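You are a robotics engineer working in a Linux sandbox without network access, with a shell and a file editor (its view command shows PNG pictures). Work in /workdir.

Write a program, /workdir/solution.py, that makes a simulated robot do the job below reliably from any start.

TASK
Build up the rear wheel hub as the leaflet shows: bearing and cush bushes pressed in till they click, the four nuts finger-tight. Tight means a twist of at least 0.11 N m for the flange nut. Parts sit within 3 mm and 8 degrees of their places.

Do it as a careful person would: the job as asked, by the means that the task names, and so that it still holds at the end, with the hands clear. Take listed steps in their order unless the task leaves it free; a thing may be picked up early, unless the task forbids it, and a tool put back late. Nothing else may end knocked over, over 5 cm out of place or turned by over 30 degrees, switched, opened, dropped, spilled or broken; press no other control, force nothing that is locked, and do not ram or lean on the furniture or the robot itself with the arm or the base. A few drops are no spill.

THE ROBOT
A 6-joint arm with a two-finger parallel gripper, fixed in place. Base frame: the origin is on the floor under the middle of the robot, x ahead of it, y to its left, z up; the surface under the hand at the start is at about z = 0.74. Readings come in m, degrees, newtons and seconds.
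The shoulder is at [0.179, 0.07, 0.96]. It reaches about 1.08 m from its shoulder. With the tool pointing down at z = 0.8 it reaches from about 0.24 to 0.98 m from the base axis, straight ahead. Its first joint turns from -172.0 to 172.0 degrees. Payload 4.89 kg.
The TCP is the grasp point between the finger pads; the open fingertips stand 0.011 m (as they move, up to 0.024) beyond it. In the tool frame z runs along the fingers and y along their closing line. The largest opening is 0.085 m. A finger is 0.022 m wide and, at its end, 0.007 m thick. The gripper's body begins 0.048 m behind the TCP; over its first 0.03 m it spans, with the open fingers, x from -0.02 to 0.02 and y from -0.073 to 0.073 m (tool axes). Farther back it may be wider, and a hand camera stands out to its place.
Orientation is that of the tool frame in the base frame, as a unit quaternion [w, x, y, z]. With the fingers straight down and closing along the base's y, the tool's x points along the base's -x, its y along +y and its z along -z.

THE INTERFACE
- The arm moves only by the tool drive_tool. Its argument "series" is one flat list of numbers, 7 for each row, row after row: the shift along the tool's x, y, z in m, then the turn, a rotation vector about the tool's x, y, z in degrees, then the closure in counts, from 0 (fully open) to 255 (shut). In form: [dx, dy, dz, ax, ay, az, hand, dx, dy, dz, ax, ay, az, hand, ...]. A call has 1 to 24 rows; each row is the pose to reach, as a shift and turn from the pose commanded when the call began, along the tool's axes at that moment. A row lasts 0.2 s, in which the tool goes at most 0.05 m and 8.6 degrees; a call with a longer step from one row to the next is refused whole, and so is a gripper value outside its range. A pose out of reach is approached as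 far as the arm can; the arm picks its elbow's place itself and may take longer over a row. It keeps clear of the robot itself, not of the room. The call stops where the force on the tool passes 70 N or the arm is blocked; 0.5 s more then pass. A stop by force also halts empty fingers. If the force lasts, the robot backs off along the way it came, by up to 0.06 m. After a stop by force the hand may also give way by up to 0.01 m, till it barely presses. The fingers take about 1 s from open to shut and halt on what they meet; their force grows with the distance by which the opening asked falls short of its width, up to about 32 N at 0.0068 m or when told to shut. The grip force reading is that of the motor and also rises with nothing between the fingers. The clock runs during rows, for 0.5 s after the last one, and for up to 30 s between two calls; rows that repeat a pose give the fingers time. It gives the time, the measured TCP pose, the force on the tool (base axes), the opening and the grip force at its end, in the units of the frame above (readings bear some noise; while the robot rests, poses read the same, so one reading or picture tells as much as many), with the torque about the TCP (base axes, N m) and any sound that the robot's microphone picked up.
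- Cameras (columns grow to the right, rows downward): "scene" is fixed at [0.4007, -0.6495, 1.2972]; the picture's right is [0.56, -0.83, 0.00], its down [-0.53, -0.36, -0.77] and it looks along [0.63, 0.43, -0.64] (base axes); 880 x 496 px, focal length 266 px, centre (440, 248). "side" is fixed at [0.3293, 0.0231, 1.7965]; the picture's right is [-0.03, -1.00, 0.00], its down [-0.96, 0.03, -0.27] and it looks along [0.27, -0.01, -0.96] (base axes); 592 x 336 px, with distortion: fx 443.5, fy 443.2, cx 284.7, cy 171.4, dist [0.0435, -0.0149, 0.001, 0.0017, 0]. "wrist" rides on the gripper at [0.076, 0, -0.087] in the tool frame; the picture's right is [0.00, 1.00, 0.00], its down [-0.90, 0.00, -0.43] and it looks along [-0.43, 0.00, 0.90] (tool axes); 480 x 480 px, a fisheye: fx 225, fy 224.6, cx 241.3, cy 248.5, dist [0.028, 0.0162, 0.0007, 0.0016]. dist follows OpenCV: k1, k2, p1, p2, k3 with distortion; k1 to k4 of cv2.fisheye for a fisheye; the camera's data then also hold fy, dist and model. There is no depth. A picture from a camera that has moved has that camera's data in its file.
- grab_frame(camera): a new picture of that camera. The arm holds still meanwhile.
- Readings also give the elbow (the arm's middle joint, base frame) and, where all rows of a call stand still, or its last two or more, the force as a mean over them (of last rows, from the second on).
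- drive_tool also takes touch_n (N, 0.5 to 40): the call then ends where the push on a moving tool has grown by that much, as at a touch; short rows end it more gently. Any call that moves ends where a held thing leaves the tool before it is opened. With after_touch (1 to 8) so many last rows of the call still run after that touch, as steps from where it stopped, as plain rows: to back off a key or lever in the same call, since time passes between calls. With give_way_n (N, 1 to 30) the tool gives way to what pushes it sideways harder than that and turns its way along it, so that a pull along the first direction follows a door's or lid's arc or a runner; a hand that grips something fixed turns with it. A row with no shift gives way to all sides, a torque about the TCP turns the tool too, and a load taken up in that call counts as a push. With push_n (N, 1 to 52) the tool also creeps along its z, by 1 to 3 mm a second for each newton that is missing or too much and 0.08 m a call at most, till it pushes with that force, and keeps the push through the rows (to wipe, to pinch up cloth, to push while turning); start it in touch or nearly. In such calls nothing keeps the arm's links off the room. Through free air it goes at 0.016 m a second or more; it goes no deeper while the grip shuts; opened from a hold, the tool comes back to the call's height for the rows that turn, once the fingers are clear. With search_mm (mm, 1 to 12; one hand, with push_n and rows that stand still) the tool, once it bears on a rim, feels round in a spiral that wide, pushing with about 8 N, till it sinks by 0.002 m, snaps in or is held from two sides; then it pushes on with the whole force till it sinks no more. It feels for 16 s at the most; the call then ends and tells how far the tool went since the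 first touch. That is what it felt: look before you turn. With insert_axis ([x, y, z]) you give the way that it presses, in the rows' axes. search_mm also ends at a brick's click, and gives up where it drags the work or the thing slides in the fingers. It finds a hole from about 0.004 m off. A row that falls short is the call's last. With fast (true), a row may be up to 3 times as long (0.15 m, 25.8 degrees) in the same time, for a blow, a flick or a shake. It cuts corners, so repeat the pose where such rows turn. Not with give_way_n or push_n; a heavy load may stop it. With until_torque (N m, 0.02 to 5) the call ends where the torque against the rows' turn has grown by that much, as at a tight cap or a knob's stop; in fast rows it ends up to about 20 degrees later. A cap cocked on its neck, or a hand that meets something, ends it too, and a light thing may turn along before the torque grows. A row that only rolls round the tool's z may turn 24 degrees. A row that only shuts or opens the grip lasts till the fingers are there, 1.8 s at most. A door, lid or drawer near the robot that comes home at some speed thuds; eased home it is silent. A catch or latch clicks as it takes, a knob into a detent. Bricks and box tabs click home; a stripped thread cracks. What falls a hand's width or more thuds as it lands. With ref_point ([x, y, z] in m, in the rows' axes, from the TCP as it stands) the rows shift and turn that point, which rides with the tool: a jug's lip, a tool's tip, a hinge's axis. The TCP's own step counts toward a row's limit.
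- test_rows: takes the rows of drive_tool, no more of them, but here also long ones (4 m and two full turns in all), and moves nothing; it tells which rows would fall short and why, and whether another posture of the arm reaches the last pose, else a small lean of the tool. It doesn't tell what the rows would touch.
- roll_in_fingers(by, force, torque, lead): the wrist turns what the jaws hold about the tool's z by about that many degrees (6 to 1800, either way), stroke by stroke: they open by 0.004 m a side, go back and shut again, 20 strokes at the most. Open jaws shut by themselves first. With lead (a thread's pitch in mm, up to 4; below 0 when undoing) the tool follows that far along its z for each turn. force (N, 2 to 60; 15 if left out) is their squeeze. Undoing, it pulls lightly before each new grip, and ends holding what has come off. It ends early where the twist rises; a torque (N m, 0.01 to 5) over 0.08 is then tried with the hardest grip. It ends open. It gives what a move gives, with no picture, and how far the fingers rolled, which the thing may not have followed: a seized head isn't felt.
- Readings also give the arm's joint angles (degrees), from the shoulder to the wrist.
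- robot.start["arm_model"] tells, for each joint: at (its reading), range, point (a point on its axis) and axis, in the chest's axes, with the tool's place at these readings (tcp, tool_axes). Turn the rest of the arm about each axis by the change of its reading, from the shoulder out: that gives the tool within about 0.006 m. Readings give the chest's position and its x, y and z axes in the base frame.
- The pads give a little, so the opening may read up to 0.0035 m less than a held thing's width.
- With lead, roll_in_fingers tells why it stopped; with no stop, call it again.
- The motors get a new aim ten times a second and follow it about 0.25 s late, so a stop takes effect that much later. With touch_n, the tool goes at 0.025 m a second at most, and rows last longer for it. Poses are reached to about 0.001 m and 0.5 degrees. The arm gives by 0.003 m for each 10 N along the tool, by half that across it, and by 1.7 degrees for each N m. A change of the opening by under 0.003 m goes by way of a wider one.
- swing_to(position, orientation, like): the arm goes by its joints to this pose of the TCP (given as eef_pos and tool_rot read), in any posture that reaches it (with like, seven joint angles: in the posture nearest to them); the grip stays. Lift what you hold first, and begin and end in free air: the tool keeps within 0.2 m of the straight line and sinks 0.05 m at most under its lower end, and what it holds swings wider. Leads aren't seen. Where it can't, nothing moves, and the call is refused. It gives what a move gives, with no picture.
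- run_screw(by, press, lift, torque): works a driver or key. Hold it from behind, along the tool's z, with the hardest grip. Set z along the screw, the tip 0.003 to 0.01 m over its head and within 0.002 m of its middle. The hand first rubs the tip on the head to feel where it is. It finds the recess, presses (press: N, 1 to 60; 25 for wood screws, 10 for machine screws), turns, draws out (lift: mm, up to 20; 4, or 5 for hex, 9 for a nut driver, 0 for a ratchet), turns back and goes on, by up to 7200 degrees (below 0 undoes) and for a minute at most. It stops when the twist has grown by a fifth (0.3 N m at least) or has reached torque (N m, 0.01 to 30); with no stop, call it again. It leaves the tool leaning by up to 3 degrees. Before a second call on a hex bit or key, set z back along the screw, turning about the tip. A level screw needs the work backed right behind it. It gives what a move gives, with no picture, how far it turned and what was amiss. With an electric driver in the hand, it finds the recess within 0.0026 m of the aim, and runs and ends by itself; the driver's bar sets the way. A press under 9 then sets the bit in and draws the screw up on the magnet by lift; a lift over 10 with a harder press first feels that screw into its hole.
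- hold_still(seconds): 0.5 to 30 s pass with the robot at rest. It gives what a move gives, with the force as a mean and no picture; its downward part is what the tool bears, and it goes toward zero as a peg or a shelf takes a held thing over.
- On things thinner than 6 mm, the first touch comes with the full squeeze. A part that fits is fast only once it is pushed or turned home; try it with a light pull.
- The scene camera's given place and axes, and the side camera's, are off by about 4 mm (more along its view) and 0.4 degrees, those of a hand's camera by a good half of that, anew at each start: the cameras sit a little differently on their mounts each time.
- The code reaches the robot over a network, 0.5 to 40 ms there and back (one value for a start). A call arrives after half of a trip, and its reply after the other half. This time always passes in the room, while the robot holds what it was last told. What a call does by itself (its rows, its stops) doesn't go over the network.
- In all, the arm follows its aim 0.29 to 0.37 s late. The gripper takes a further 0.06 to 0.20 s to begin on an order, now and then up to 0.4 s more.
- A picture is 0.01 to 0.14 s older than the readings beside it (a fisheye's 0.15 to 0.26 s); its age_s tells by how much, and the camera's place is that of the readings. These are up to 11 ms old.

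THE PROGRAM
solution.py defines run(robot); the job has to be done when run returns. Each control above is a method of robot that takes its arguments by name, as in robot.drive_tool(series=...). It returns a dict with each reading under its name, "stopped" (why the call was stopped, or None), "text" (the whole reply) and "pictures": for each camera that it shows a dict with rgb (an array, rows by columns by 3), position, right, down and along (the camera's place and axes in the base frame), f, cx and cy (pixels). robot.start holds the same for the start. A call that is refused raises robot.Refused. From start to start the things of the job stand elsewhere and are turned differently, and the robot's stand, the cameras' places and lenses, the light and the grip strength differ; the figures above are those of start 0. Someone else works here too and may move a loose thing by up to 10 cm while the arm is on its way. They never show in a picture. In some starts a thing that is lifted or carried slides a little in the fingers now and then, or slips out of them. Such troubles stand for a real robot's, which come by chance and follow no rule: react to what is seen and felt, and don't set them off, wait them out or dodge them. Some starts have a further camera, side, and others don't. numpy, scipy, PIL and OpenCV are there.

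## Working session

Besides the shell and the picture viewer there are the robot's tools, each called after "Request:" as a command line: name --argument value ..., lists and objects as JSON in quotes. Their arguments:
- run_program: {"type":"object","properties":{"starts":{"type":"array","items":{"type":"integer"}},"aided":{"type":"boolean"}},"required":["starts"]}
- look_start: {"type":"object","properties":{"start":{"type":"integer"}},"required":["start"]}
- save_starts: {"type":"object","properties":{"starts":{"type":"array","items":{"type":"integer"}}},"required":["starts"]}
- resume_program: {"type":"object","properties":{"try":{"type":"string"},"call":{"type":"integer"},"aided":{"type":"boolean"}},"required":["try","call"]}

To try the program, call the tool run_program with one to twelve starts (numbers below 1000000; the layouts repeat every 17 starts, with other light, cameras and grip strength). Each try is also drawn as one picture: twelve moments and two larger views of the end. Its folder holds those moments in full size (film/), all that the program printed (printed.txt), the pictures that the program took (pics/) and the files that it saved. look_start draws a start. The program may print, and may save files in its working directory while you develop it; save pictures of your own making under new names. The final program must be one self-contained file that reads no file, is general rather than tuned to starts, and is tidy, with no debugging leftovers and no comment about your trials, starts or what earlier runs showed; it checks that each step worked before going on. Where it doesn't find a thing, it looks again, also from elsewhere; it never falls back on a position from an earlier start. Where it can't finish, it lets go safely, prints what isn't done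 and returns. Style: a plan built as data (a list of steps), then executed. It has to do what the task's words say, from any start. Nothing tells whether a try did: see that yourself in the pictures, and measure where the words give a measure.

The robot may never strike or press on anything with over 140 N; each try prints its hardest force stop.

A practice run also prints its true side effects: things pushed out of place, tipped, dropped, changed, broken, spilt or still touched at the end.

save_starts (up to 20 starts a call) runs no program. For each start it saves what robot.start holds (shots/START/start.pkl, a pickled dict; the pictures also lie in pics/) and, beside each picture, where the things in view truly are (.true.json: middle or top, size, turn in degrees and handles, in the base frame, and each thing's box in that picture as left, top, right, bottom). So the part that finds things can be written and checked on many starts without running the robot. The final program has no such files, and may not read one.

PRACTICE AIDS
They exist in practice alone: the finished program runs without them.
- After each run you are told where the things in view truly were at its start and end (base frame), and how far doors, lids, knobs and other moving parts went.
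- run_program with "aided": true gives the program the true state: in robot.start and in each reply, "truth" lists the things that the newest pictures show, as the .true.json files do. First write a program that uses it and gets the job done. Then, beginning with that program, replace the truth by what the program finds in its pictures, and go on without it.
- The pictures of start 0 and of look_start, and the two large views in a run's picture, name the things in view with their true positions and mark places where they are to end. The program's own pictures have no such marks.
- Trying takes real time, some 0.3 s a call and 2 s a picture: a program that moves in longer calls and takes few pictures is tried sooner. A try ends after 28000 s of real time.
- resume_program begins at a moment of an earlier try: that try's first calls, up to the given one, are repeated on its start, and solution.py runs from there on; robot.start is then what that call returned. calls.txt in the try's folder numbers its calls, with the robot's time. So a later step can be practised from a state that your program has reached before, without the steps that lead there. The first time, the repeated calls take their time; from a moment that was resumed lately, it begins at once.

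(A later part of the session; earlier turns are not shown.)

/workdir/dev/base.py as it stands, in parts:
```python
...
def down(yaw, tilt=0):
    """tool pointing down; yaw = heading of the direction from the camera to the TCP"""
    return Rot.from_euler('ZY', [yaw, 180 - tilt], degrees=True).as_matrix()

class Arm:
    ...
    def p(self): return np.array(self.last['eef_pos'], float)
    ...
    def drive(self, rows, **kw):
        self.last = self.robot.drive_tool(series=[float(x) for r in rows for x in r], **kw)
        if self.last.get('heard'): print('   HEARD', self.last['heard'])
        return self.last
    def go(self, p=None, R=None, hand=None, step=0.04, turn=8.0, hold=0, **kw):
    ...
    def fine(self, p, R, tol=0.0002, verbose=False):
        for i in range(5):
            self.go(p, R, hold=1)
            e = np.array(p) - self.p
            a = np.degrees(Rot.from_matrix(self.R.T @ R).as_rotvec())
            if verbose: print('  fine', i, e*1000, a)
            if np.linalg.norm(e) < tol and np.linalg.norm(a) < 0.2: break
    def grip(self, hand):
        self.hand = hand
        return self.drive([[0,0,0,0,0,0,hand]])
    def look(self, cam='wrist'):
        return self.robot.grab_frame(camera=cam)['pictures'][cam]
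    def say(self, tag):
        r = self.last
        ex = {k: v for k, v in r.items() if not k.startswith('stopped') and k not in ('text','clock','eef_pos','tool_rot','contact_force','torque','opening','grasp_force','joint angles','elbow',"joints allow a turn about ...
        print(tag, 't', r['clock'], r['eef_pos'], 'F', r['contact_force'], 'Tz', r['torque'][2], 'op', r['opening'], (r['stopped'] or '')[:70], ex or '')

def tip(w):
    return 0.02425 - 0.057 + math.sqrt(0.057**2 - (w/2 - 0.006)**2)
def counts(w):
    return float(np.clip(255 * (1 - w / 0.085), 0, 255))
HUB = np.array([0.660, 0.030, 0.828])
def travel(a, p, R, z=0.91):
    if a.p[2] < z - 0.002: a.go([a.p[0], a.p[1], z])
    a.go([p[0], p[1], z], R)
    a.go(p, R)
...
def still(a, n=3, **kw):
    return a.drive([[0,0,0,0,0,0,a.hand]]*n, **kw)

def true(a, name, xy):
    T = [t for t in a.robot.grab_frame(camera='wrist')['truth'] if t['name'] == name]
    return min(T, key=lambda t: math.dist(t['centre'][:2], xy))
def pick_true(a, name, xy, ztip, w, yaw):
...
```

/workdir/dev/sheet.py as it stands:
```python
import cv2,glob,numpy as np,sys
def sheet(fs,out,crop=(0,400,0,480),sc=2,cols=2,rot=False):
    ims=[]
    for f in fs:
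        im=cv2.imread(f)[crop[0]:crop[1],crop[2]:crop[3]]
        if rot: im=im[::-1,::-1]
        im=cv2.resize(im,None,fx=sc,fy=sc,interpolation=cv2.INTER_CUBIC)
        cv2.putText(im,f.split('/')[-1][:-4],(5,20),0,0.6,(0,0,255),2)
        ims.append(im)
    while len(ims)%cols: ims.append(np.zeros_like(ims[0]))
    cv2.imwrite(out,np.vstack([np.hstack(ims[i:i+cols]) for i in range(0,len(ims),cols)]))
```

```bash
cd /workdir; cut -c1-105,165-330 runs/008_start0/printed.txt | grep -v -E '^push (10|20)'; python3 - <<'E'
import sys; sys.path.insert(0,'dev')
from sheet import *
fs=sorted(glob.glob('runs/008_start0/pics/*wrist.png'))
print(len(fs)); 
sheet([fs[-11],fs[-10],fs[-8]]+fs[-4:],'v/b.png',(150,380,125,355),2,4)
E
```

```text
at grasp t 97.8 [0.5618, -0.1157, 0.7759] F [-0.1, -0.2, 0.2] Tz 0.0 op 0.0382  
gripped t 99.3 [0.5619, -0.1157, 0.776] F [-0.2, 0.0, 0.4] Tz 0.0 op 0.022  {'mean force': [-0.1, 0.17, 0
lifted t 101.8 [0.5611, -0.1154, 0.9108] F [-0.3, 0.2, -1.0] Tz -0.01 op 0.022  {'mean force': [-0.3, 0.2
above t 110.1 [0.6973, 0.0307, 0.8664] F [0.9, -0.3, -0.1] Tz 0.0 op 0.022  
down t 113.5 [0.6969, 0.0303, 0.8541] F [1.0, -0.7, 0.2] Tz 0.02 op 0.022  
released t 114.8 [0.697, 0.0302, 0.8541] F [-0.1, 0.1, 0.2] Tz -0.04 op 0.0348  {'mean force': [0.36, 0.1
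   HEARD snap
touch bush t 121.5 [0.6964, 0.0306, 0.8548] F [0.1, 0.7, -0.3] Tz -0.01 op 0.0 stopped in row 14: the forp'}
push 5 t 123.2 [0.6966, 0.0307, 0.8541] F [-0.8, 1.3, 4.5] Tz 0.03 op 0.0  {'mean force': [-1.15, 0.45, 4
push 30 t 128.3 [0.6969, 0.0309, 0.854] F [-7.4, 0.9, 27.8] Tz -0.05 op 0.0  {'mean force': [-7.17, 1.01,
at grasp t 144.5 [0.632, -0.2868, 0.7766] F [1.1, 0.3, -0.5] Tz 0.02 op 0.0377  
gripped t 146.0 [0.6323, -0.2873, 0.7767] F [0.3, 0.8, -0.1] Tz 0.04 op 0.0216  {'mean force': [-0.01, -0
lifted t 148.5 [0.6307, -0.2866, 0.9083] F [0.8, -0.1, -0.4] Tz 0.0 op 0.0216  {'mean force': [-0.13, 0.0
above t 153.0 [0.623, 0.0297, 0.8669] F [0.0, -0.7, 0.2] Tz 0.0 op 0.0216  
down t 155.1 [0.6231, 0.0297, 0.8631] F [-0.3, -0.4, 0.4] Tz 0.02 op 0.0216 stopped in row 8: the force o
search t 174.4 [0.6233, 0.0304, 0.852] F [-9.8, -2.7, 2.7] Tz 0.05 op 0.0216  {'mean force': [-0.73, -0.30005, 0.0]}
released t 176.1 [0.6231, 0.0304, 0.852] F [0.1, 0.0, 0.1] Tz 0.02 op 0.0355  {'mean force': [-0.07, 0.04
   HEARD snap
touch bush t 182.6 [0.623, 0.0282, 0.855] F [0.6, -0.2, -1.8] Tz -0.01 op 0.0 stopped in row 14: the forc'}
push 5 t 184.3 [0.622, 0.0285, 0.854] F [-0.8, 0.8, 4.5] Tz 0.06 op 0.0  {'mean force': [-0.96, 0.18, 4.2
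push 30 t 189.4 [0.6223, 0.0284, 0.8539] F [-6.5, 1.1, 29.1] Tz 0.0 op 0.0  {'mean force': [-6.33, 1.36, 
at grasp t 205.4 [0.5385, -0.2891, 0.7756] F [0.0, 0.5, 0.1] Tz -0.01 op 0.038  
gripped t 206.9 [0.5385, -0.2892, 0.7757] F [-0.4, -1.0, -0.3] Tz 0.02 op 0.0212  {'mean force': [-0.08, 
lifted t 209.4 [0.5361, -0.2897, 0.9105] F [-0.6, 0.1, -0.2] Tz -0.04 op 0.0212  {'mean force': [0.06, 0.
above t 220.8 [0.6602, 0.0661, 0.8671] F [0.0, 0.0, 0.2] Tz 0.0 op 0.0212  
down t 224.3 [0.6604, 0.0672, 0.8534] F [-0.3, 0.7, -0.5] Tz -0.02 op 0.0212  
released t 225.6 [0.6604, 0.0672, 0.8534] F [0.6, -0.2, -0.4] Tz -0.01 op 0.0351  {'mean force': [0.21, 0
   HEARD snap
touch bush t 232.3 [0.6597, 0.0676, 0.8547] F [0.0, -0.9, 0.2] Tz -0.01 op 0.0 stopped in row 14: the forp'}
push 5 t 234.1 [0.6599, 0.0674, 0.8539] F [-1.2, 0.1, 3.8] Tz 0.01 op 0.0  {'mean force': [-1.16, -0.02, 
push 30 t 239.2 [0.6599, 0.0674, 0.8538] F [-7.2, -0.1, 29.7] Tz -0.02 op 0.0  {'mean force': [-6.92, 0.6
at grasp t 253.1 [0.6869, -0.3243, 0.7757] F [0.3, -0.3, 0.2] Tz -0.03 op 0.0382  
gripped t 254.6 [0.6869, -0.3244, 0.7758] F [0.7, -0.1, 0.3] Tz -0.02 op 0.022  {'mean force': [-0.06, 0.
lifted t 257.2 [0.6867, -0.3235, 0.9075] F [-0.2, 0.4, -0.6] Tz -0.01 op 0.022  {'mean force': [-0.26, -0
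above t 267.0 [0.6589, -0.0064, 0.8668] F [-0.6, 0.1, -0.4] Tz -0.02 op 0.022  
down t 269.3 [0.6601, -0.0072, 0.8623] F [-0.5, 0.3, -0.1] Tz -0.02 op 0.022 stopped in row 9: the force 
search t 271.9 [0.6598, -0.0074, 0.8524] F [-0.3, -0.1, 1.3] Tz -0.01 op 0.022 stopped in row 3: it sank  [-1.43, 0.16, 5.57], 'the tool went since the first touch': [-0.0001, -0.0001, -0.0102]}
released t 273.2 [0.6598, -0.0074, 0.8524] F [-1.1, 0.2, 0.1] Tz 0.0 op 0.0348  {'mean force': [-0.06, -0
   HEARD snap
touch bush t 279.8 [0.6602, -0.0083, 0.8545] F [-0.3, -0.3, -0.1] Tz 0.01 op 0.0 stopped in row 14: the fnap'}
push 5 t 281.5 [0.6603, -0.0083, 0.8539] F [-0.5, 0.1, 4.3] Tz 0.03 op 0.0  {'mean force': [-0.96, -0.01,
push 30 t 286.6 [0.6603, -0.0083, 0.8538] F [-6.5, 1.1, 31.2] Tz 0.01 op 0.0  {'mean force': [-6.64, 1.78
at grasp t 300.5 [0.5036, -0.1688, 0.7876] F [1.3, 1.0, 0.4] Tz 0.02 op 0.0591  
gripped t 302.7 [0.5035, -0.1686, 0.788] F [0.0, 0.4, 1.1] Tz 0.02 op 0.0441  {'mean force': [-0.09, 0.24
lifted t 305.2 [0.5037, -0.169, 0.9076] F [-1.5, 0.2, -3.3] Tz -0.02 op 0.0441  {'mean force': [-0.24, -0
above t 314.7 [0.6607, 0.0295, 0.8785] F [-0.4, 0.6, -3.3] Tz 0.0 op 0.0441  
down t 319.6 [0.6595, 0.0301, 0.8599] F [1.3, 0.0, -2.1] Tz 0.03 op 0.0441 stopped in row 22: the force o
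   HEARD pop, pop
search t 326.9 [0.6594, 0.0295, 0.8601] F [0.3, 0.5, -2.5] Tz 0.03 op 0.0441 stopped in row 3: it sank an-0.3, 0.53, 4.53], 'the tool went since the first touch': [-0.0003, -0.0005, 0.0002], 'heard': 'pop, pop'}
released t 328.3 [0.6595, 0.0295, 0.8602] F [0.3, -0.1, -0.3] Tz 0.0 op 0.0561  {'mean force': [-0.08, 0.
25
```

View /workdir/v/b.png

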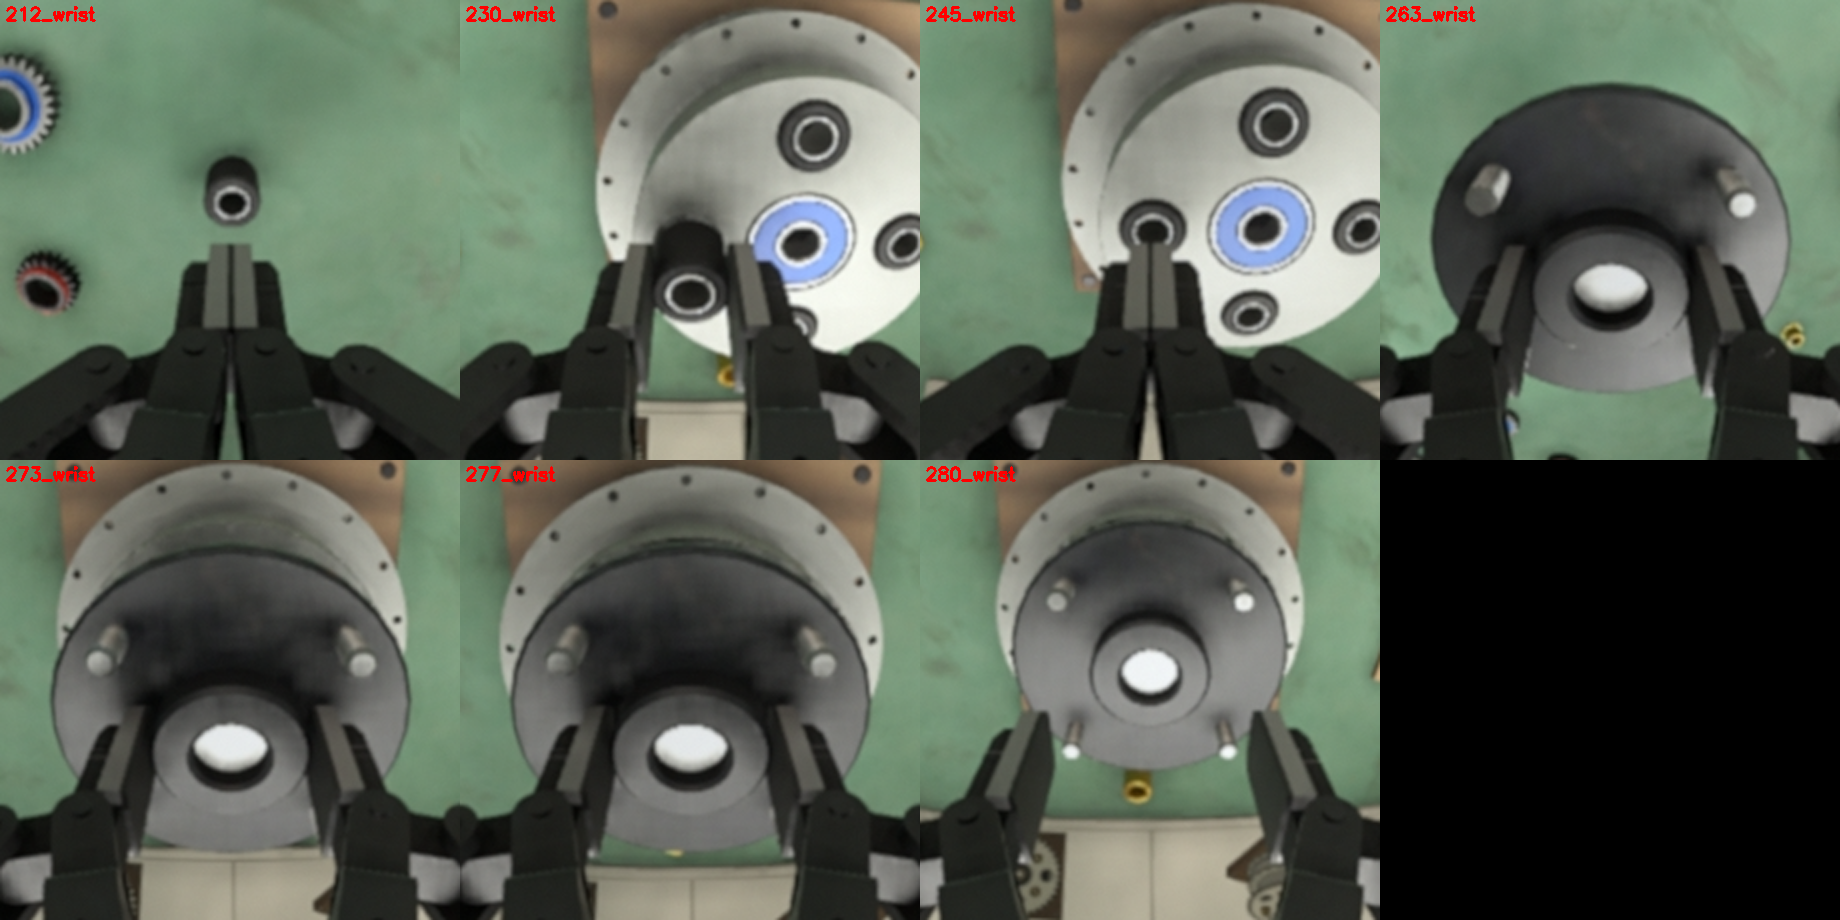

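```bash
cd /workdir; tail -8 runs/008_start0/calls.txt; cat dev/base.py > solution.py; cat >> solution.py <<'E'

def run(robot):
    a = Arm(robot, 255)
    R = down(0)
    still(a, 6, push_n=8); a.say('push')
    still(a, 6, push_n=20); a.say('push')
    a.go(a.p, R)
    a.grip(counts(0.056)); a.say('released')
    a.go(HUB + [0, 0, 0.09])
    # sprocket, gripped from the centre hole to the teeth
    c = np.array([0.653, 0.2795, 0])
    R1 = down(-10.6)
    y = R1[:, 1]
    mid = (0.0194 + 0.0727) / 2
    a.hand = counts(0.068)
    g = c + y * mid + [0, 0, 0.752 + tip(0.053)]
    travel(a, g + [0, 0, 0.04], R1)
    a.fine(g + [0, 0, 0.015], R1, tol=0.0007)
    a.go(g, R1, step=0.002, touch_n=4); a.say('at grasp')
    a.grip(255); a.say('gripped'); a.look()
    a.go(g + [0, 0, 0.02], step=0.005); a.last = robot.hold_still(seconds=0.5); a.say('lifted'); print(a.last['torque']); a.look()
    print(true(a, 'bright drive sprocket', c[:2]))
    H = HUB + R[:, 1] * mid; H[2] = 0.854 + tip(0.053) - 0.002
    travel(a, H + [0, 0, 0.006], R, 0.92)
    a.fine(H + [0, 0, 0.006], R, tol=0.0005); a.say('above'); a.look(); a.look('scene')
    print(true(a, 'bright drive sprocket', c[:2]), a.p, a.last['tool_rot'])
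    a.go(H - [0, 0, 0.008], R, step=0.001, touch_n=3); a.say('down'); a.look()
    print(true(a, 'bright drive sprocket', c[:2]), a.p, a.last['tool_rot'])
E
```

```text
236 314.7 s grab_frame
237 314.7 s grab_frame
238 319.6 s drive_tool
239 326.9 s drive_tool
240 327.0 s grab_frame
241 328.3 s drive_tool
242 329.4 s drive_tool
243 329.4 s grab_frame
```

Request:
resume_program --try "runs/008_start0" --call 238 --aided true

```text
start 0: the program ran to its end; ended at 355 s after 31 calls; force stops 1, the hardest at 70 N; side effects: rh sprocket is still touched; picture: runs/009_start0/film.png
truly, at the start (base frame, m): distance tube middle [0.573, 0.119, 0.762], turned 179.0 degrees; sprocket carrier middle [0.508, -0.167, 0.761], turned 142.0 degrees; bright drive sprocket middle [0.653, 0.28, 0.757], turned -101.0 degrees; axle collar middle [0.8, 0.02, 0.75], turned -29.0 degrees; wheel bearing middle [0.532, -0.003, 0.746], turned 23.0 degrees; cush bush middle [0.632, -0.287, 0.752], turned 141.0 degrees; cush bush middle [0.639, -0.094, 0.752], turned -60.0 degrees; cush bush middle [0.538, -0.29, 0.752], turned 73.0 degrees; cush bush middle [0.687, -0.324, 0.752], turned 177.0 degrees; flange nut middle [0.796, 0.222, 0.746], turned 138.0 degrees; flange nut middle [0.824, 0.332, 0.746], turned 76.0 degrees; flange nut middle [0.854, 0.273, 0.746], turned -118.0 degrees; flange nut middle [0.719, -0.157, 0.746], turned -147.0 degrees; red-ringed bright gear middle [0.56, -0.495, 0.748], turned -90.0 degrees; blue-ringed bright gear middle [0.65, -0.415, 0.748], turned -90.0 degrees
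truly, at the end (base frame, m): distance tube middle [0.66, 0.03, 0.793], turned -132.0 degrees; sprocket carrier middle [0.512, -0.166, 0.761], turned 127.0 degrees; bright drive sprocket middle [0.66, 0.029, 0.848], turned -90.0 degrees; axle collar middle [0.8, 0.02, 0.75], turned -29.0 degrees; wheel bearing middle [0.66, 0.03, 0.822], turned 24.0 degrees; cush bush middle [0.623, 0.03, 0.818], turned 142.0 degrees; cush bush middle [0.538, -0.29, 0.752], turned 73.0 degrees; cush bush middle [0.687, -0.324, 0.752], turned 177.0 degrees; flange nut middle [0.796, 0.222, 0.746], turned 138.0 degrees; flange nut middle [0.824, 0.332, 0.746], turned 76.0 degrees; flange nut middle [0.854, 0.273, 0.746], turned -118.0 degrees; flange nut middle [0.719, -0.157, 0.746], turned -147.0 degrees; sprocket board middle [0.653, 0.279, 0.747], turned -101.0 degrees; hub leaflet middle [0.941, 0.03, 0.873], turned -90.0 degrees
push t 320.4 [0.6567, 0.0227, 0.8537] F [-0.5, -0.3, 0.0] Tz -0.03 op 0.0002  {'mean force': [0.43, -0.11, 0.09], 'stops so far': '1, the hardest at 70 N'}
push t 322.3 [0.6566, 0.0229, 0.8519] F [-3.8, -1.1, 21.1] Tz -0.01 op 0.0002  {'mean force': [-3.69, 0.21, 17.27], 'stops so far': '1, the hardest at 70 N'}
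released t 325.8 [0.6567, 0.024, 0.8522] F [-0.9, -0.9, 0.2] Tz 0.02 op 0.0561  {'mean force': [-0.05, 0.0, 0.13], 'stops so far': '1, the hardest at 70 N'}
at grasp t 336.6 [0.6608, 0.3243, 0.773] F [-0.1, 0.0, 0.5] Tz 0.0 op 0.0681  {'stops so far': '1, the hardest at 70 N'}
gripped t 338.8 [0.6613, 0.3248, 0.7735] F [0.2, -1.2, 1.5] Tz -0.06 op 0.0521  {'mean force': [0.38, 0.13, 0.34], 'stops so far': '1, the hardest at 70 N'}
lifted t 341.3 [0.6624, 0.3254, 0.7928] F [0.5, 0.0, -6.6] Tz -0.05 op 0.0521  {'mean force': [-0.08, 0.13, -6.11], 'stops so far': '1, the hardest at 70 N'}
[0.27, -0.04, -0.05]
{'name': 'bright drive sprocket', 'centre': [0.654, 0.279, 0.776], 'size': [0.146, 0.146, 0.006], 'yaw': -101.0, 'tilt': 0, 'foot_top_z': [0.773, 0.78]}
above t 351.6 [0.6597, 0.0752, 0.8783] F [0.2, 1.3, -5.3] Tz 0.0 op 0.0521  {'stops so far': '1, the hardest at 70 N'}
{'name': 'bright drive sprocket', 'centre': [0.66, 0.029, 0.862], 'size': [0.146, 0.146, 0.006], 'yaw': -90.0, 'tilt': 0, 'foot_top_z': [0.859, 0.865]} [0.6597 0.0752 0.8783] [0.001, -0.001, 1.0, -0.001]
down t 355.1 [0.6597, 0.0756, 0.8646] F [-0.5, -0.3, -5.4] Tz 0.0 op 0.0521  {'stops so far': '1, the hardest at 70 N'}
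{'name': 'bright drive sprocket', 'centre': [0.66, 0.029, 0.848], 'size': [0.146, 0.146, 0.006], 'yaw': -90.0, 'tilt': 0, 'foot_top_z': [0.844, 0.851]} [0.6597 0.0756 0.8646] [0.001, -0.001, 1.0, 0.004]
```

```bash
cd /workdir; diff <(cut -d' ' -f1,2,4 runs/008_start0/calls.txt) <(cut -d' ' -f1,2,4 runs/009_start0/calls.txt) | head -20; head -3 runs/009_start0/calls.txt; sed -n 60,75p runs/008_start0/calls.txt; ls runs/009_start0/film
```

```text
73c73
< 73 92.6 drive_tool
---
> 73 92.5 drive_tool
79,81c79,81
< 79 99.3 drive_tool
< 80 100.8 drive_tool
< 81 101.8 hold_still
---
> 79 99.1 drive_tool
> 80 100.6 drive_tool
> 81 101.6 hold_still
83c83
< 83 104.6 drive_tool
---
> 83 104.5 drive_tool
86c86
< 86 107.9 drive_tool
---
> 86 107.8 drive_tool
1 3.0 s drive_tool
2 4.3 s drive_tool
3 5.4 s drive_tool
60 77.1 s drive_tool
61 79.4 s drive_tool
62 81.7 s drive_tool
63 84.0 s drive_tool
64 84.9 s drive_tool
65 86.1 s drive_tool
66 87.0 s drive_tool
67 87.0 s grab_frame
68 87.9 s drive_tool
69 89.4 s drive_tool
70 90.5 s drive_tool
71 90.5 s grab_frame
72 91.7 s drive_tool
73 92.6 s drive_tool
74 93.7 s drive_tool
75 93.7 s grab_frame
00_87s.png
01_98s.png
02_116s.png
03_130s.png
04_145s.png
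05_171s.png
06_190s.png
07_226s.png
08_253s.png
09_285s.png
10_337s.png
11_355s.png
```

View /workdir/runs/009_start0/film.png

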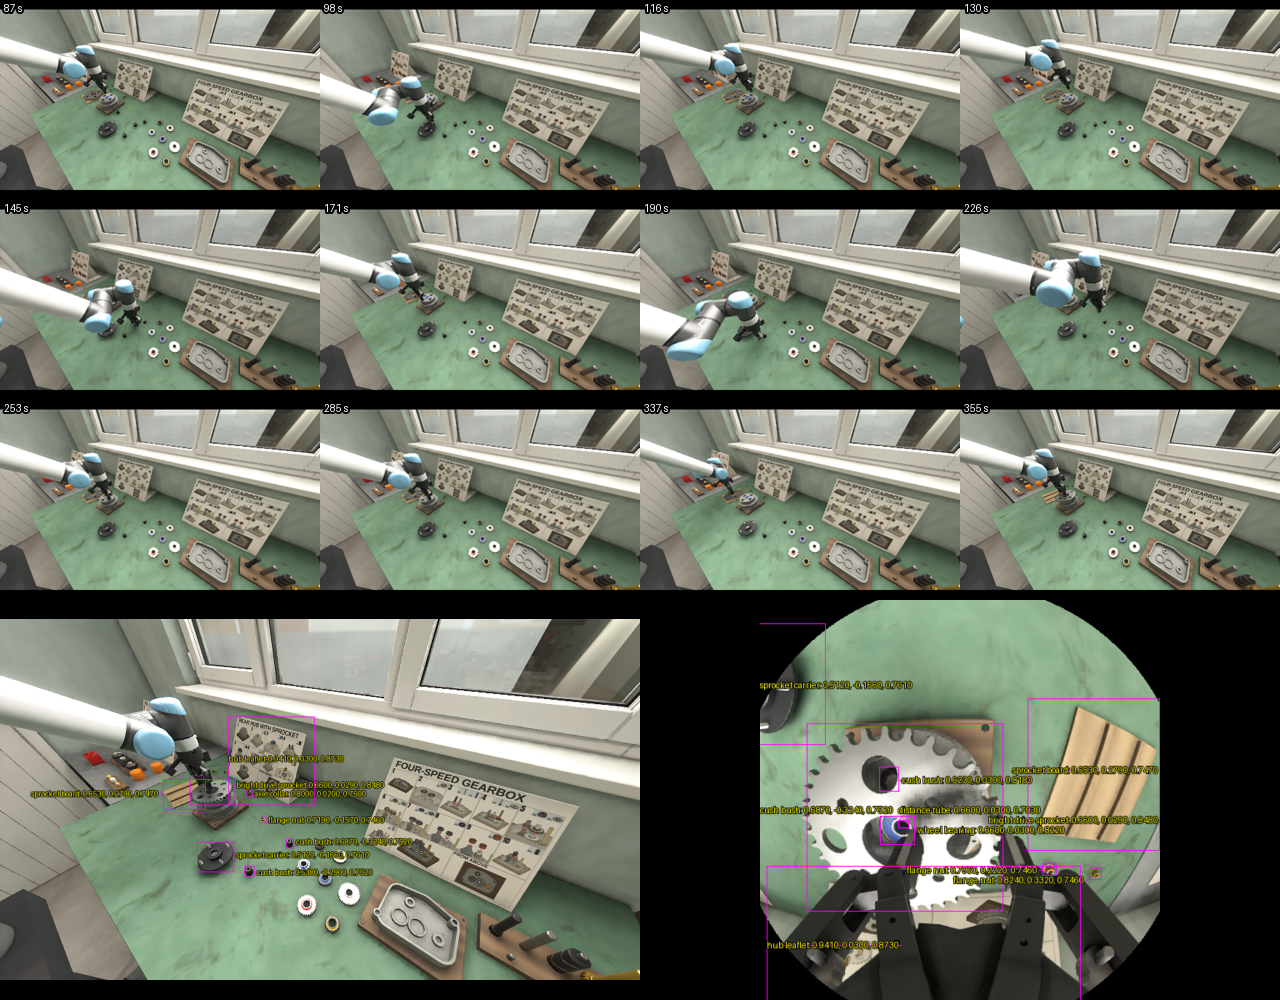

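```bash
cd /workdir; cat dev/base.py > solution.py; cat >> solution.py <<'E'

def insert(a, H, hang, w, depth, R, tag):
    """H rim point; hang: part below the fingertips"""
    z0 = hang + tip(w)
    travel(a, H + [0, 0, z0 + 0.003], R, max(0.91, H[2] + z0 + 0.025))
    a.fine(H + [0, 0, z0 + 0.003], R, tol=0.0005); a.say(tag + ' above'); a.look()
    goal = H + [0, 0, z0 - depth]
    a.go(goal, R, step=0.001, touch_n=4); a.say('down')
    if a.p[2] > goal[2] + 0.0015:
        still(a, 8, push_n=6); a.say('push')
    if a.p[2] > goal[2] + 0.0025:
        still(a, push_n=8, search_mm=3); a.say('search')

def press(a, H, R):
    a.go(H + [0, 0, 0.05]); a.grip(255)
    a.go(H + [0, 0, 0.01], R, step=0.002, touch_n=3); a.say('touch')
    still(a, 5, push_n=15); a.say('push')
    a.go(H + [0, 0, 0.06])

def run(robot):
    a = Arm(robot)
    R = down(0)
    pick_true(a, 'distance tube', [0.573, 0.119], 0.785 - 0.014, 0.018, -45)
    insert(a, HUB - [0, 0, 0.012], 0.031, 0.018, 0.017, R, 'tube')
    a.grip(counts(0.03))
    pick_true(a, 'wheel bearing', [0.532, -0.003], 0.752 - 0.006, 0.037, 0)
    insert(a, HUB, 0.006, 0.037, 0.005, R, 'bearing')
    a.grip(counts(0.05)); press(a, HUB, R)
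    for xy, off, yaw in (([0.639, -0.094], [0.037, 0, 0], 40), ([0.632, -0.287], [-0.037, 0, 0], 0), ([0.538, -0.29], [0, 0.037, 0], 0), ([0.687, -0.324], [0, -0.037, 0], 0)):
        pick_true(a, 'cush bush', xy, 0.764 - 0.012, 0.022, yaw)
        insert(a, HUB + off, 0.012, 0.022, 0.0105, R, 'bush')
        a.grip(counts(0.035)); press(a, HUB + off, R)
    t = true(a, 'sprocket carrier', [0.5, -0.16])
    pick_true(a, 'sprocket carrier', t['centre'][:2], 0.766, 0.044, (t['yaw'] + 45) % 90 - 45)
    insert(a, HUB + [0, 0, 0.002], 0.026, 0.044, 0.018, R, 'carrier')
    still(a, 6, push_n=8); a.say('push')
    still(a, 6, push_n=20); a.say('push')
    a.grip(counts(0.056)); a.say('released')
    a.go(HUB + [0, 0, 0.09]); a.look()
    c = np.array([0.653, 0.2795, 0])
    R1 = down(-10.6)
    mid = 0.0457
    a.hand = counts(0.068)
    g = c + R1[:, 1] * mid + [0, 0, 0.752 + tip(0.053)]
    travel(a, g + [0, 0, 0.04], R1); a.look()
    a.fine(g + [0, 0, 0.015], R1, tol=0.0007)
    a.go(g, R1, step=0.002, touch_n=4); a.say('at grasp')
    a.grip(255); a.say('gripped')
    H = HUB + R[:, 1] * mid; H[2] = 0.854
    insert(a, H, -0.002, 0.053, 0.0045, R, 'sprocket'); a.look()
    a.grip(counts(0.062)); a.say('released'); a.look()
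    a.go(H + [0, 0, 0.07]); a.go(HUB + [0, 0, 0.09]); a.look()
    print(true(a, 'bright drive sprocket', c[:2]))
    t = true(a, 'flange nut', [0.719, -0.157])
    pick_true(a, 'flange nut', [0.719, -0.157], 0.744, 0.014, (t['yaw'] + 30) % 60 - 30)
    a.look()
    S = HUB + [-0.0304, -0.0304, 0.026]
    z0 = 0.004 + tip(0.014)
    travel(a, S + [0, 0, z0 + 0.003], R)
    a.fine(S + [0, 0, z0 + 0.003], R, tol=0.0005); a.say('nut above'); a.look()
    a.go(S + [0, 0, z0 - 0.008], R, step=0.001, touch_n=2); a.say('down'); a.look()
    print(true(a, 'flange nut', S[:2]))
    still(a, 6, push_n=4); a.say('push')
    print(true(a, 'flange nut', S[:2]))
    for i in range(8):
        a.last = robot.roll_in_fingers(by=360, force=15, torque=0.16, lead=1.25); a.say('roll'); print(a.last['text'].split('\n')[-3:], a.last['tool_rot'])
        print(true(a, 'flange nut', S[:2]))
E
```

```text
(no output)
```

Request:
run_program --starts '[0]' --aided true

```text
start 0: the program ran to its end; ended at 416 s after 292 calls; force stops 3, the hardest at 82 N; side effects: rh sprocket is still touched; picture: runs/010_start0/film.png
truly, at the start (base frame, m): distance tube middle [0.573, 0.119, 0.762], turned 179.0 degrees; sprocket carrier middle [0.508, -0.167, 0.761], turned 142.0 degrees; bright drive sprocket middle [0.653, 0.28, 0.757], turned -101.0 degrees; axle collar middle [0.8, 0.02, 0.75], turned -29.0 degrees; wheel bearing middle [0.532, -0.003, 0.746], turned 23.0 degrees; cush bush middle [0.632, -0.287, 0.752], turned 141.0 degrees; cush bush middle [0.639, -0.094, 0.752], turned -60.0 degrees; cush bush middle [0.538, -0.29, 0.752], turned 73.0 degrees; cush bush middle [0.687, -0.324, 0.752], turned 177.0 degrees; flange nut middle [0.796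, 0.222, 0.746], turned 138.0 degrees; flange nut middle [0.824, 0.332, 0.746], turned 76.0 degrees; flange nut middle [0.854, 0.273, 0.746], turned -118.0 degrees; flange nut middle [0.719, -0.157, 0.746], turned -147.0 degrees; red-ringed bright gear middle [0.56, -0.495, 0.748], turned -90.0 degrees; blue-ringed bright gear middle [0.65, -0.415, 0.748], turned -90.0 degrees
truly, at the end (base frame, m): distance tube middle [0.659, 0.03, 0.793], turned -130.0 degrees; sprocket carrier middle [0.676, 0.041, 0.853], turned -143.0 degrees; bright drive sprocket middle [0.619, 0.05, 0.839], turned -46.0 degrees; axle collar middle [0.8, 0.02, 0.75], turned -29.0 degrees; wheel bearing middle [0.66, 0.03, 0.823], turned 36.0 degrees; cush bush middle [0.681, -0.297, 0.752], turned 134.0 degrees; cush bush middle [0.697, 0.03, 0.818], turned -104.0 degrees; cush bush middle [0.66, 0.067, 0.818], turned 97.0 degrees; cush bush middle [0.658, -0.009, 0.835], turned 65.0 degrees; flange nut middle [0.796, 0.222, 0.746], turned 138.0 degrees; flange nut middle [0.824, 0.332, 0.746], turned 76.0 degrees; flange nut middle [0.854, 0.273, 0.746], turned -118.0 degrees; flange nut middle [0.527, -0.025, 0.748], turned 99.0 degrees; hub leaflet middle [0.941, 0.03, 0.873], turned -90.0 degrees; sprocket board middle [0.653, 0.28, 0.747], turned -101.0 degrees; blue-ringed bright gear middle [0.65, -0.415, 0.748], turned -90.0 degrees
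size': [0.018, 0.018, 0.012], 'yaw': 99.0, 'tilt': 94, 'foot_top_z': [0.736, 0.76]}
roll t 407.0 [0.6307, 0.0038, 0.8985] F [-1.5, 0.5, 0.9] Tz 0.01 op 0.0 the jaws are shut, and hold nothing {'mean force': [-0.93, 0.08, 0.77], 'stops so far': '3, the hardest at 82 N', 'fingers rolled': 0.0, 'strokes': 0}
['fingers rolled: 0.0', 'strokes: 0', 'stopped: the jaws are shut, and hold nothing'] [-0.003, -0.174, 0.985, -0.006]
{'name': 'flange nut', 'centre': [0.527, -0.025, 0.748], 'size': [0.018, 0.018, 0.012], 'yaw': 99.0, 'tilt': 94, 'foot_top_z': [0.736, 0.76]}
roll t 409.2 [0.6307, 0.0038, 0.8986] F [-2.0, -0.2, 1.4] Tz -0.01 op 0.0 the jaws are shut, and hold nothing {'mean force': [-1.06, 0.25, 0.88], 'stops so far': '3, the hardest at 82 N', 'fingers rolled': 0.0, 'strokes': 0}
['fingers rolled: 0.0', 'strokes: 0', 'stopped: the jaws are shut, and hold nothing'] [-0.003, -0.174, 0.985, -0.006]
{'name': 'flange nut', 'centre': [0.527, -0.025, 0.748], 'size': [0.018, 0.018, 0.012], 'yaw': 99.0, 'tilt': 94, 'foot_top_z': [0.736, 0.76]}
roll t 411.4 [0.6307, 0.0038, 0.8986] F [-0.8, 0.9, 0.6] Tz -0.01 op 0.0 the jaws are shut, and hold nothing {'mean force': [-0.93, 0.43, 0.96], 'stops so far': '3, the hardest at 82 N', 'fingers rolled': 0.0, 'strokes': 0}
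['fingers rolled: 0.0', 'strokes: 0', 'stopped: the jaws are shut, and hold nothing'] [-0.002, -0.174, 0.985, -0.007]
{'name': 'flange nut', 'centre': [0.527, -0.025, 0.748], 'size': [0.018, 0.018, 0.012], 'yaw': 99.0, 'tilt': 94, 'foot_top_z': [0.736, 0.76]}
roll t 413.7 [0.6305, 0.0038, 0.8987] F [-0.1, 0.5, 0.1] Tz 0.0 op 0.0 the jaws are shut, and hold nothing {'mean force': [-1.03, 0.29, 0.75], 'stops so far': '3, the hardest at 82 N', 'fingers rolled': 0.0, 'strokes': 0}
['fingers rolled: 0.0', 'strokes: 0', 'stopped: the jaws are shut, and hold nothing'] [-0.003, -0.174, 0.985, -0.006]
{'name': 'flange nut', 'centre': [0.527, -0.025, 0.748], 'size': [0.018, 0.018, 0.012], 'yaw': 99.0, 'tilt': 94, 'foot_top_z': [0.736, 0.76]}
roll t 415.9 [0.6305, 0.0038, 0.8988] F [-1.5, 0.0, 0.5] Tz 0.03 op 0.0 the jaws are shut, and hold nothing {'mean force': [-0.98, 0.1, 0.44], 'stops so far': '3, the hardest at 82 N', 'fingers rolled': 0.0, 'strokes': 0}
['fingers rolled: 0.0', 'strokes: 0', 'stopped: the jaws are shut, and hold nothing'] [-0.003, -0.174, 0.985, -0.006]
{'name': 'flange nut', 'centre': [0.527, -0.025, 0.748], 'size': [0.018, 0.018, 0.012], 'yaw': 99.0, 'tilt': 94, 'foot_top_z': [0.736, 0.76]}
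```

```bash
cd /workdir; sed -e "s/'mean force'/mf/; s/stopped in row/row/; s/F \[[^]]*\] Tz [^ ]* //; s/'the tool went since the first touch'/went/; s/the force on the tool changed.*was aske\?/TOUCH/" runs/010_start0/printed.txt | cut -c1-210 | head -105
```

```text
at grasp t 14.4 [0.573, 0.1195, 0.7943] op 0.0346  
gripped t 15.9 [0.5731, 0.1195, 0.7944] op 0.0171  {mf: [0.01, 0.09, 0.09]}
lifted t 18.2 [0.5737, 0.1198, 0.9089] op 0.0171  {mf: [-0.04, 0.1, -0.63]}
tube above t 24.4 [0.6597, 0.03, 0.8743] op 0.0171  
down t 29.3 [0.6591, 0.0295, 0.855] op 0.0171  
at grasp t 41.4 [0.5318, -0.0027, 0.7694] op 0.0536  
gripped t 42.9 [0.5319, -0.0028, 0.7695] op 0.037  {mf: [-0.08, 0.22, 0.15]}
lifted t 45.4 [0.5327, -0.002, 0.9099] op 0.037  {mf: [-0.3, 0.17, -0.57]}
bearing above t 49.1 [0.6598, 0.0301, 0.8602] op 0.037  
down t 51.2 [0.6606, 0.0301, 0.8562] op 0.037 row 8: TOUCH 
push t 53.5 [0.6606, 0.0299, 0.8554] op 0.037  {mf: [-5.27, 0.05, 4.22]}
search t 59.4 [0.6594, 0.0303, 0.852] op 0.0363 row 3: it sank and bears again, or is held from two sides;  {mf: [-2.67, 0.85, 7.03], went: [-0.0008, 0.0004, -0.0032]}
touch t 65.9 [0.6604, 0.0305, 0.8623] op 0.0 row 10: TOUCH 
push t 67.6 [0.6605, 0.0306, 0.8552] op 0.0  {mf: [-2.61, 0.24, 9.55]}
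at grasp t 82.8 [0.6385, -0.0937, 0.7758] op 0.0381  
gripped t 84.1 [0.6385, -0.0937, 0.7759] op 0.0216  {mf: [-0.2, -0.01, 0.05]}
lifted t 86.6 [0.6374, -0.0937, 0.9111] op 0.0216  {mf: [-0.15, -0.11, -0.1]}
bush above t 94.9 [0.6962, 0.0296, 0.8671] op 0.0216  
down t 98.4 [0.6971, 0.03, 0.853] op 0.0216  
   HEARD snap
touch t 105.6 [0.6978, 0.0306, 0.8538] op 0.0 row 15: TOUCH {'heard': 'snap'}
push t 107.3 [0.6977, 0.0304, 0.8537] op 0.0  {mf: [-3.82, 0.18, 13.33]}
at grasp t 123.3 [0.6825, -0.2918, 0.7762] op 0.0414  
gripped t 129.0 [0.6822, -0.2914, 0.7765] op 0.0227  {mf: [-1.55, 1.97, 5.43]}
lifted t 131.5 [0.6835, -0.2928, 0.9069] op 0.0002  {mf: [0.18, 0.17, 0.04]}
bush above t 141.6 [0.6238, 0.0298, 0.8664] op 0.0002  
down t 144.9 [0.623, 0.0306, 0.8537] op 0.0002  
touch t 152.7 [0.6242, 0.0305, 0.852] op 0.0003 row 17: TOUCH 
push t 154.4 [0.624, 0.0303, 0.8519] op 0.0003  {mf: [-4.16, 0.42, 13.54]}
at grasp t 170.8 [0.5381, -0.2895, 0.7762] op 0.0378  
gripped t 172.1 [0.538, -0.2895, 0.7756] op 0.0212  {mf: [0.01, -0.06, 0.09]}
lifted t 174.6 [0.5385, -0.2899, 0.909] op 0.0212  {mf: [-0.12, -0.27, -0.32]}
bush above t 183.9 [0.6595, 0.0663, 0.8669] op 0.0212  
down t 187.4 [0.6601, 0.0673, 0.8538] op 0.0212  
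   HEARD snap
touch t 194.7 [0.6597, 0.0667, 0.8538] op 0.0003 row 15: TOUCH {'heard': 'snap'}
push t 196.4 [0.6598, 0.0667, 0.8537] op 0.0003  {mf: [-2.67, 0.54, 13.06]}
at grasp t 212.6 [0.7074, -0.3125, 0.776] op 0.0382  
gripped t 213.9 [0.7074, -0.3125, 0.776] op 0.0292  {mf: [-0.11, -0.02, 0.05]}
lifted t 216.5 [0.7089, -0.31, 0.911] op 0.0292  {mf: [-0.05, 0.19, -0.04]}
bush above t 225.4 [0.66, -0.0075, 0.8665] op 0.0292  
down t 227.2 [0.6606, -0.0077, 0.8634] op 0.0292 row 7: TOUCH 
push t 229.6 [0.6604, -0.0078, 0.8633] op 0.0292  {mf: [1.62, 1.82, 5.18]}
search t 237.1 [0.6599, -0.0083, 0.8641] op 0.0292 row 3: it sank and bears again, or is held from two sides;  {mf: [0.45, 1.58, 7.92], went: [-0.0005, -0.0008, 0.0009]}
touch t 242.9 [0.661, -0.0076, 0.8732] op 0.0004 row 5: TOUCH 
push t 244.6 [0.6614, -0.0079, 0.8728] op 0.0004  {mf: [-1.75, -0.69, 12.97]}
at grasp t 260.6 [0.508, -0.1669, 0.7878] op 0.0605  
gripped t 262.9 [0.5075, -0.1676, 0.7881] op 0.0436  {mf: [-0.26, 0.08, 1.93]}
lifted t 265.4 [0.5086, -0.1659, 0.9088] op 0.0436  {mf: [-0.2, -0.04, -3.31]}
carrier above t 273.8 [0.667, 0.0284, 0.8985] op 0.0117 row 2: the force on the tool passed its limit at 82 N (the  {'stops so far': '2, the hardest at 82 N'}
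down t 274.6 [0.6679, 0.0284, 0.9022] op 0.0001 row 1: TOUCH {'stops so far': '2, the hardest at 82 N'}
push t 276.9 [0.6669, 0.0294, 0.9021] op 0.0001  {mf: [-0.37, -1.31, 5.97], 'stops so far': '2, the hardest at 82 N'}
search t 293.8 [0.6673, 0.0351, 0.8968] op 0.0001  {mf: [-0.26, 2.06, 7.7], went: [0.0004, 0.0058, -0.0054], 'stops so far': '2, the hardest at 82 N'}
push t 295.6 [0.6673, 0.035, 0.8967] op 0.0001  {mf: [2.25, 2.48, 7.5], 'stops so far': '2, the hardest at 82 N'}
push t 297.6 [0.6678, 0.0349, 0.8963] op 0.0001  {mf: [0.94, 4.46, 17.71], 'stops so far': '2, the hardest at 82 N'}
   HEARD pop
released t 300.1 [0.6677, 0.0348, 0.8965] op 0.0558  {mf: [0.08, 0.91, 0.82], 'heard': 'pop', 'stops so far': '2, the hardest at 82 N'}
at grasp t 312.5 [0.6623, 0.3246, 0.7718] op 0.0683  {'stops so far': '2, the hardest at 82 N'}
gripped t 314.5 [0.6624, 0.3244, 0.7718] op 0.0526  {mf: [-0.38, 0.74, 0.28], 'stops so far': '2, the hardest at 82 N'}
   HEARD pop
   HEARD snap
   HEARD snap
sprocket above t 325.2 [0.6613, 0.0698, 0.871] op 0.0688  {'heard': 'snap', 'stops so far': '3, the hardest at 82 N'}
   HEARD pop
down t 326.6 [0.6617, 0.072, 0.8768] op 0.0645 row 4: TOUCH {'heard': 'pop', 'stops so far': '3, the hardest at 82 N'}
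push t 328.9 [0.6624, 0.0703, 0.8855] op 0.0525  {mf: [-0.12, 6.12, 5.86], 'stops so far': '3, the hardest at 82 N'}
search t 345.8 [0.6607, 0.0685, 0.8854] op 0.0525  {mf: [-0.32, 1.4, 2.22], went: [-0.0016, -0.0018, -0.0001], 'stops so far': '3, the hardest at 82 N'}
released t 347.5 [0.6605, 0.0685, 0.8855] op 0.062  {mf: [-0.09, 0.21, -1.09], 'stops so far': '3, the hardest at 82 N'}
{'name': 'bright drive sprocket', 'centre': [0.659, 0.022, 0.874], 'size': [0.146, 0.146, 0.006], 'yaw': -91.0, 'tilt': 7, 'foot_top_z': [0.861, 0.888]}
at grasp t 363.0 [0.7195, -0.1571, 0.7678] op 0.03  {'stops so far': '3, the hardest at 82 N'}
gripped t 364.5 [0.7195, -0.1571, 0.7679] op 0.0147  {mf: [-0.03, 0.09, 0.28], 'stops so far': '3, the hardest at 82 N'}
lifted t 367.0 [0.7179, -0.1554, 0.9084] op 0.0147  {mf: [0.27, -0.03, -0.32], 'stops so far': '3, the hardest at 82 N'}
nut above t 375.3 [0.6297, -0.0015, 0.8887] op 0.0151  {'stops so far': '3, the hardest at 82 N'}
down t 376.4 [0.6294, -0.0007, 0.8899] op 0.0151 row 3: TOUCH {'stops so far': '3, the hardest at 82 N'}
{'name': 'flange nut', 'centre': [0.629, -0.001, 0.87], 'size': [0.018, 0.018, 0.012], 'yaw': -132.0, 'tilt': 15, 'foot_top_z': [0.861, 0.879]}
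push t 378.3 [0.6308, -0.0015, 0.8906] op 0.0144  {mf: [-1.04, -0.7, 4.7], 'stops so far': '3, the hardest at 82 N'}
{'name': 'flange nut', 'centre': [0.631, -0.002, 0.87], 'size': [0.018, 0.018, 0.012], 'yaw': -133.0, 'tilt': 15, 'foot_top_z': [0.861, 0.879]}
roll t 400.3 [0.6307, 0.0038, 0.8984] op 0.0 the grip shut on nothing {mf: [-1.1, 0.18, 0.64], 'stops so far': '3, the hardest at 82 N', 'fingers rolled': 160.0, 'strokes': 2}
['fingers rolled: 160.0', 'strokes: 2', 'stopped: the grip shut on nothing'] [-0.003, -0.173, 0.985, -0.006]
{'name': 'flange nut', 'centre': [0.527, -0.025, 0.748], 'size': [0.018, 0.018, 0.012], 'yaw': 99.0, 'tilt': 94, 'foot_top_z': [0.736, 0.76]}
roll t 402.6 [0.6307, 0.0038, 0.8984] op 0.0 the jaws are shut, and hold nothing {mf: [-0.98, 0.12, 0.71], 'stops so far': '3, the hardest at 82 N', 'fingers rolled': 0.0, 'strokes': 0}
['fingers rolled: 0.0', 'strokes: 0', 'stopped: the jaws are shut, and hold nothing'] [-0.003, -0.174, 0.985, -0.006]
{'name': 'flange nut', 'centre': [0.527, -0.025, 0.748], 'size': [0.018, 0.018, 0.012], 'yaw': 99.0, 'tilt': 94, 'foot_top_z': [0.736, 0.76]}
roll t 404.8 [0.6307, 0.0038, 0.8985] op 0.0 the jaws are shut, and hold nothing {mf: [-0.82, 0.34, 0.68], 'stops so far': '3, the hardest at 82 N', 'fingers rolled': 0.0, 'strokes': 0}
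['fingers rolled: 0.0', 'strokes: 0', 'stopped: the jaws are shut, and hold nothing'] [-0.003, -0.174, 0.985, -0.006]
{'name': 'flange nut', 'centre': [0.527, -0.025, 0.748], 'size': [0.018, 0.018, 0.012], 'yaw': 99.0, 'tilt': 94, 'foot_top_z': [0.736, 0.76]}
roll t 407.0 [0.6307, 0.0038, 0.8985] op 0.0 the jaws are shut, and hold nothing {mf: [-0.93, 0.08, 0.77], 'stops so far': '3, the hardest at 82 N', 'fingers rolled': 0.0, 'strokes': 0}
['fingers rolled: 0.0', 'strokes: 0', 'stopped: the jaws are shut, and hold nothing'] [-0.003, -0.174, 0.985, -0.006]
{'name': 'flange nut', 'centre': [0.527, -0.025, 0.748], 'size': [0.018, 0.018, 0.012], 'yaw': 99.0, 'tilt': 94, 'foot_top_z': [0.736, 0.76]}
roll t 409.2 [0.6307, 0.0038, 0.8986] op 0.0 the jaws are shut, and hold nothing {mf: [-1.06, 0.25, 0.88], 'stops so far': '3, the hardest at 82 N', 'fingers rolled': 0.0, 'strokes': 0}
['fingers rolled: 0.0', 'strokes: 0', 'stopped: the jaws are shut, and hold nothing'] [-0.003, -0.174, 0.985, -0.006]
{'name': 'flange nut', 'centre': [0.527, -0.025, 0.748], 'size': [0.018, 0.018, 0.012], 'yaw': 99.0, 'tilt': 94, 'foot_top_z': [0.736, 0.76]}
roll t 411.4 [0.6307, 0.0038, 0.8986] op 0.0 the jaws are shut, and hold nothing {mf: [-0.93, 0.43, 0.96], 'stops so far': '3, the hardest at 82 N', 'fingers rolled': 0.0, 'strokes': 0}
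['fingers rolled: 0.0', 'strokes: 0', 'stopped: the jaws are shut, and hold nothing'] [-0.002, -0.174, 0.985, -0.007]
{'name': 'flange nut', 'centre': [0.527, -0.025, 0.748], 'size': [0.018, 0.018, 0.012], 'yaw': 99.0, 'tilt': 94, 'foot_top_z': [0.736, 0.76]}
roll t 413.7 [0.6305, 0.0038, 0.8987] op 0.0 the jaws are shut, and hold nothing {mf: [-1.03, 0.29, 0.75], 'stops so far': '3, the hardest at 82 N', 'fingers rolled': 0.0, 'strokes': 0}
['fingers rolled: 0.0', 'strokes: 0', 'stopped: the jaws are shut, and hold nothing'] [-0.003, -0.174, 0.985, -0.006]
{'name': 'flange nut', 'centre': [0.527, -0.025, 0.748], 'size': [0.018, 0.018, 0.012], 'yaw': 99.0, 'tilt': 94, 'foot_top_z': [0.736, 0.76]}
roll t 415.9 [0.6305, 0.0038, 0.8988] op 0.0 the jaws are shut, and hold nothing {mf: [-0.98, 0.1, 0.44], 'stops so far': '3, the hardest at 82 N', 'fingers rolled': 0.0, 'strokes': 0}
['fingers rolled: 0.0', 'strokes: 0', 'stopped: the jaws are shut, and hold nothing'] [-0.003, -0.174, 0.985, -0.006]
{'name': 'flange nut', 'centre': [0.527, -0.025, 0.748], 'size': [0.018, 0.018, 0.012], 'yaw': 99.0, 'tilt': 94, 'foot_top_z': [0.736, 0.76]}
```

```bash
cd /workdir; cat dev/base.py > solution.py; cat >> solution.py <<'E'

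def quat(R):
    q = Rot.from_matrix(R).as_quat(); return [float(q[3]), float(q[0]), float(q[1]), float(q[2])]
def run(robot):
    a = Arm(robot)
    a.go([0.50, -0.1, 0.95], down(20))
    def rep(tag, p):
        r=a.last
        print(tag, (np.array(r['eef_pos'])-p)*1000, r['tool_rot'], r['clock'], r['stopped'])
    for i in range(8):
        p = np.array([0.5+0.00023*i, -0.1+0.00031*i, 0.95])
        a.last = robot.swing_to(position=p.tolist(), orientation=quat(down(20+0.13*i)), like=a.last['joint angles']); rep('swing', p)
        a.drive([[0,0,0.001*k,0,0,0,0] for k in range(1,11)]); rep('   down', p-[0,0,0.01])
    print(a.last['text'])
    t = robot.test_rows(series=[-0.7,0,0,0,0,0,0]); print(t)
    t = robot.test_rows(series=[-0.1,0,0,0,0,0,0]); print(t)
    # hand pictures from the scene camera
    cam = robot.start['pictures']['scene']
    c = np.array(cam['position']) + np.array(cam['along'])*0.0
    for yaw, w in ((34+90, 0.035), (34, 0.035), (34, 0.06), (34-90, 0.035), (34, 0.0)):
        a.go([0.62, -0.45, 1.1], down(yaw), hand=counts(w)); a.say('pose'); print(a.last['tool_rot'])
        a.look('scene'); a.look('side')
E
```

```text
(no output)
```

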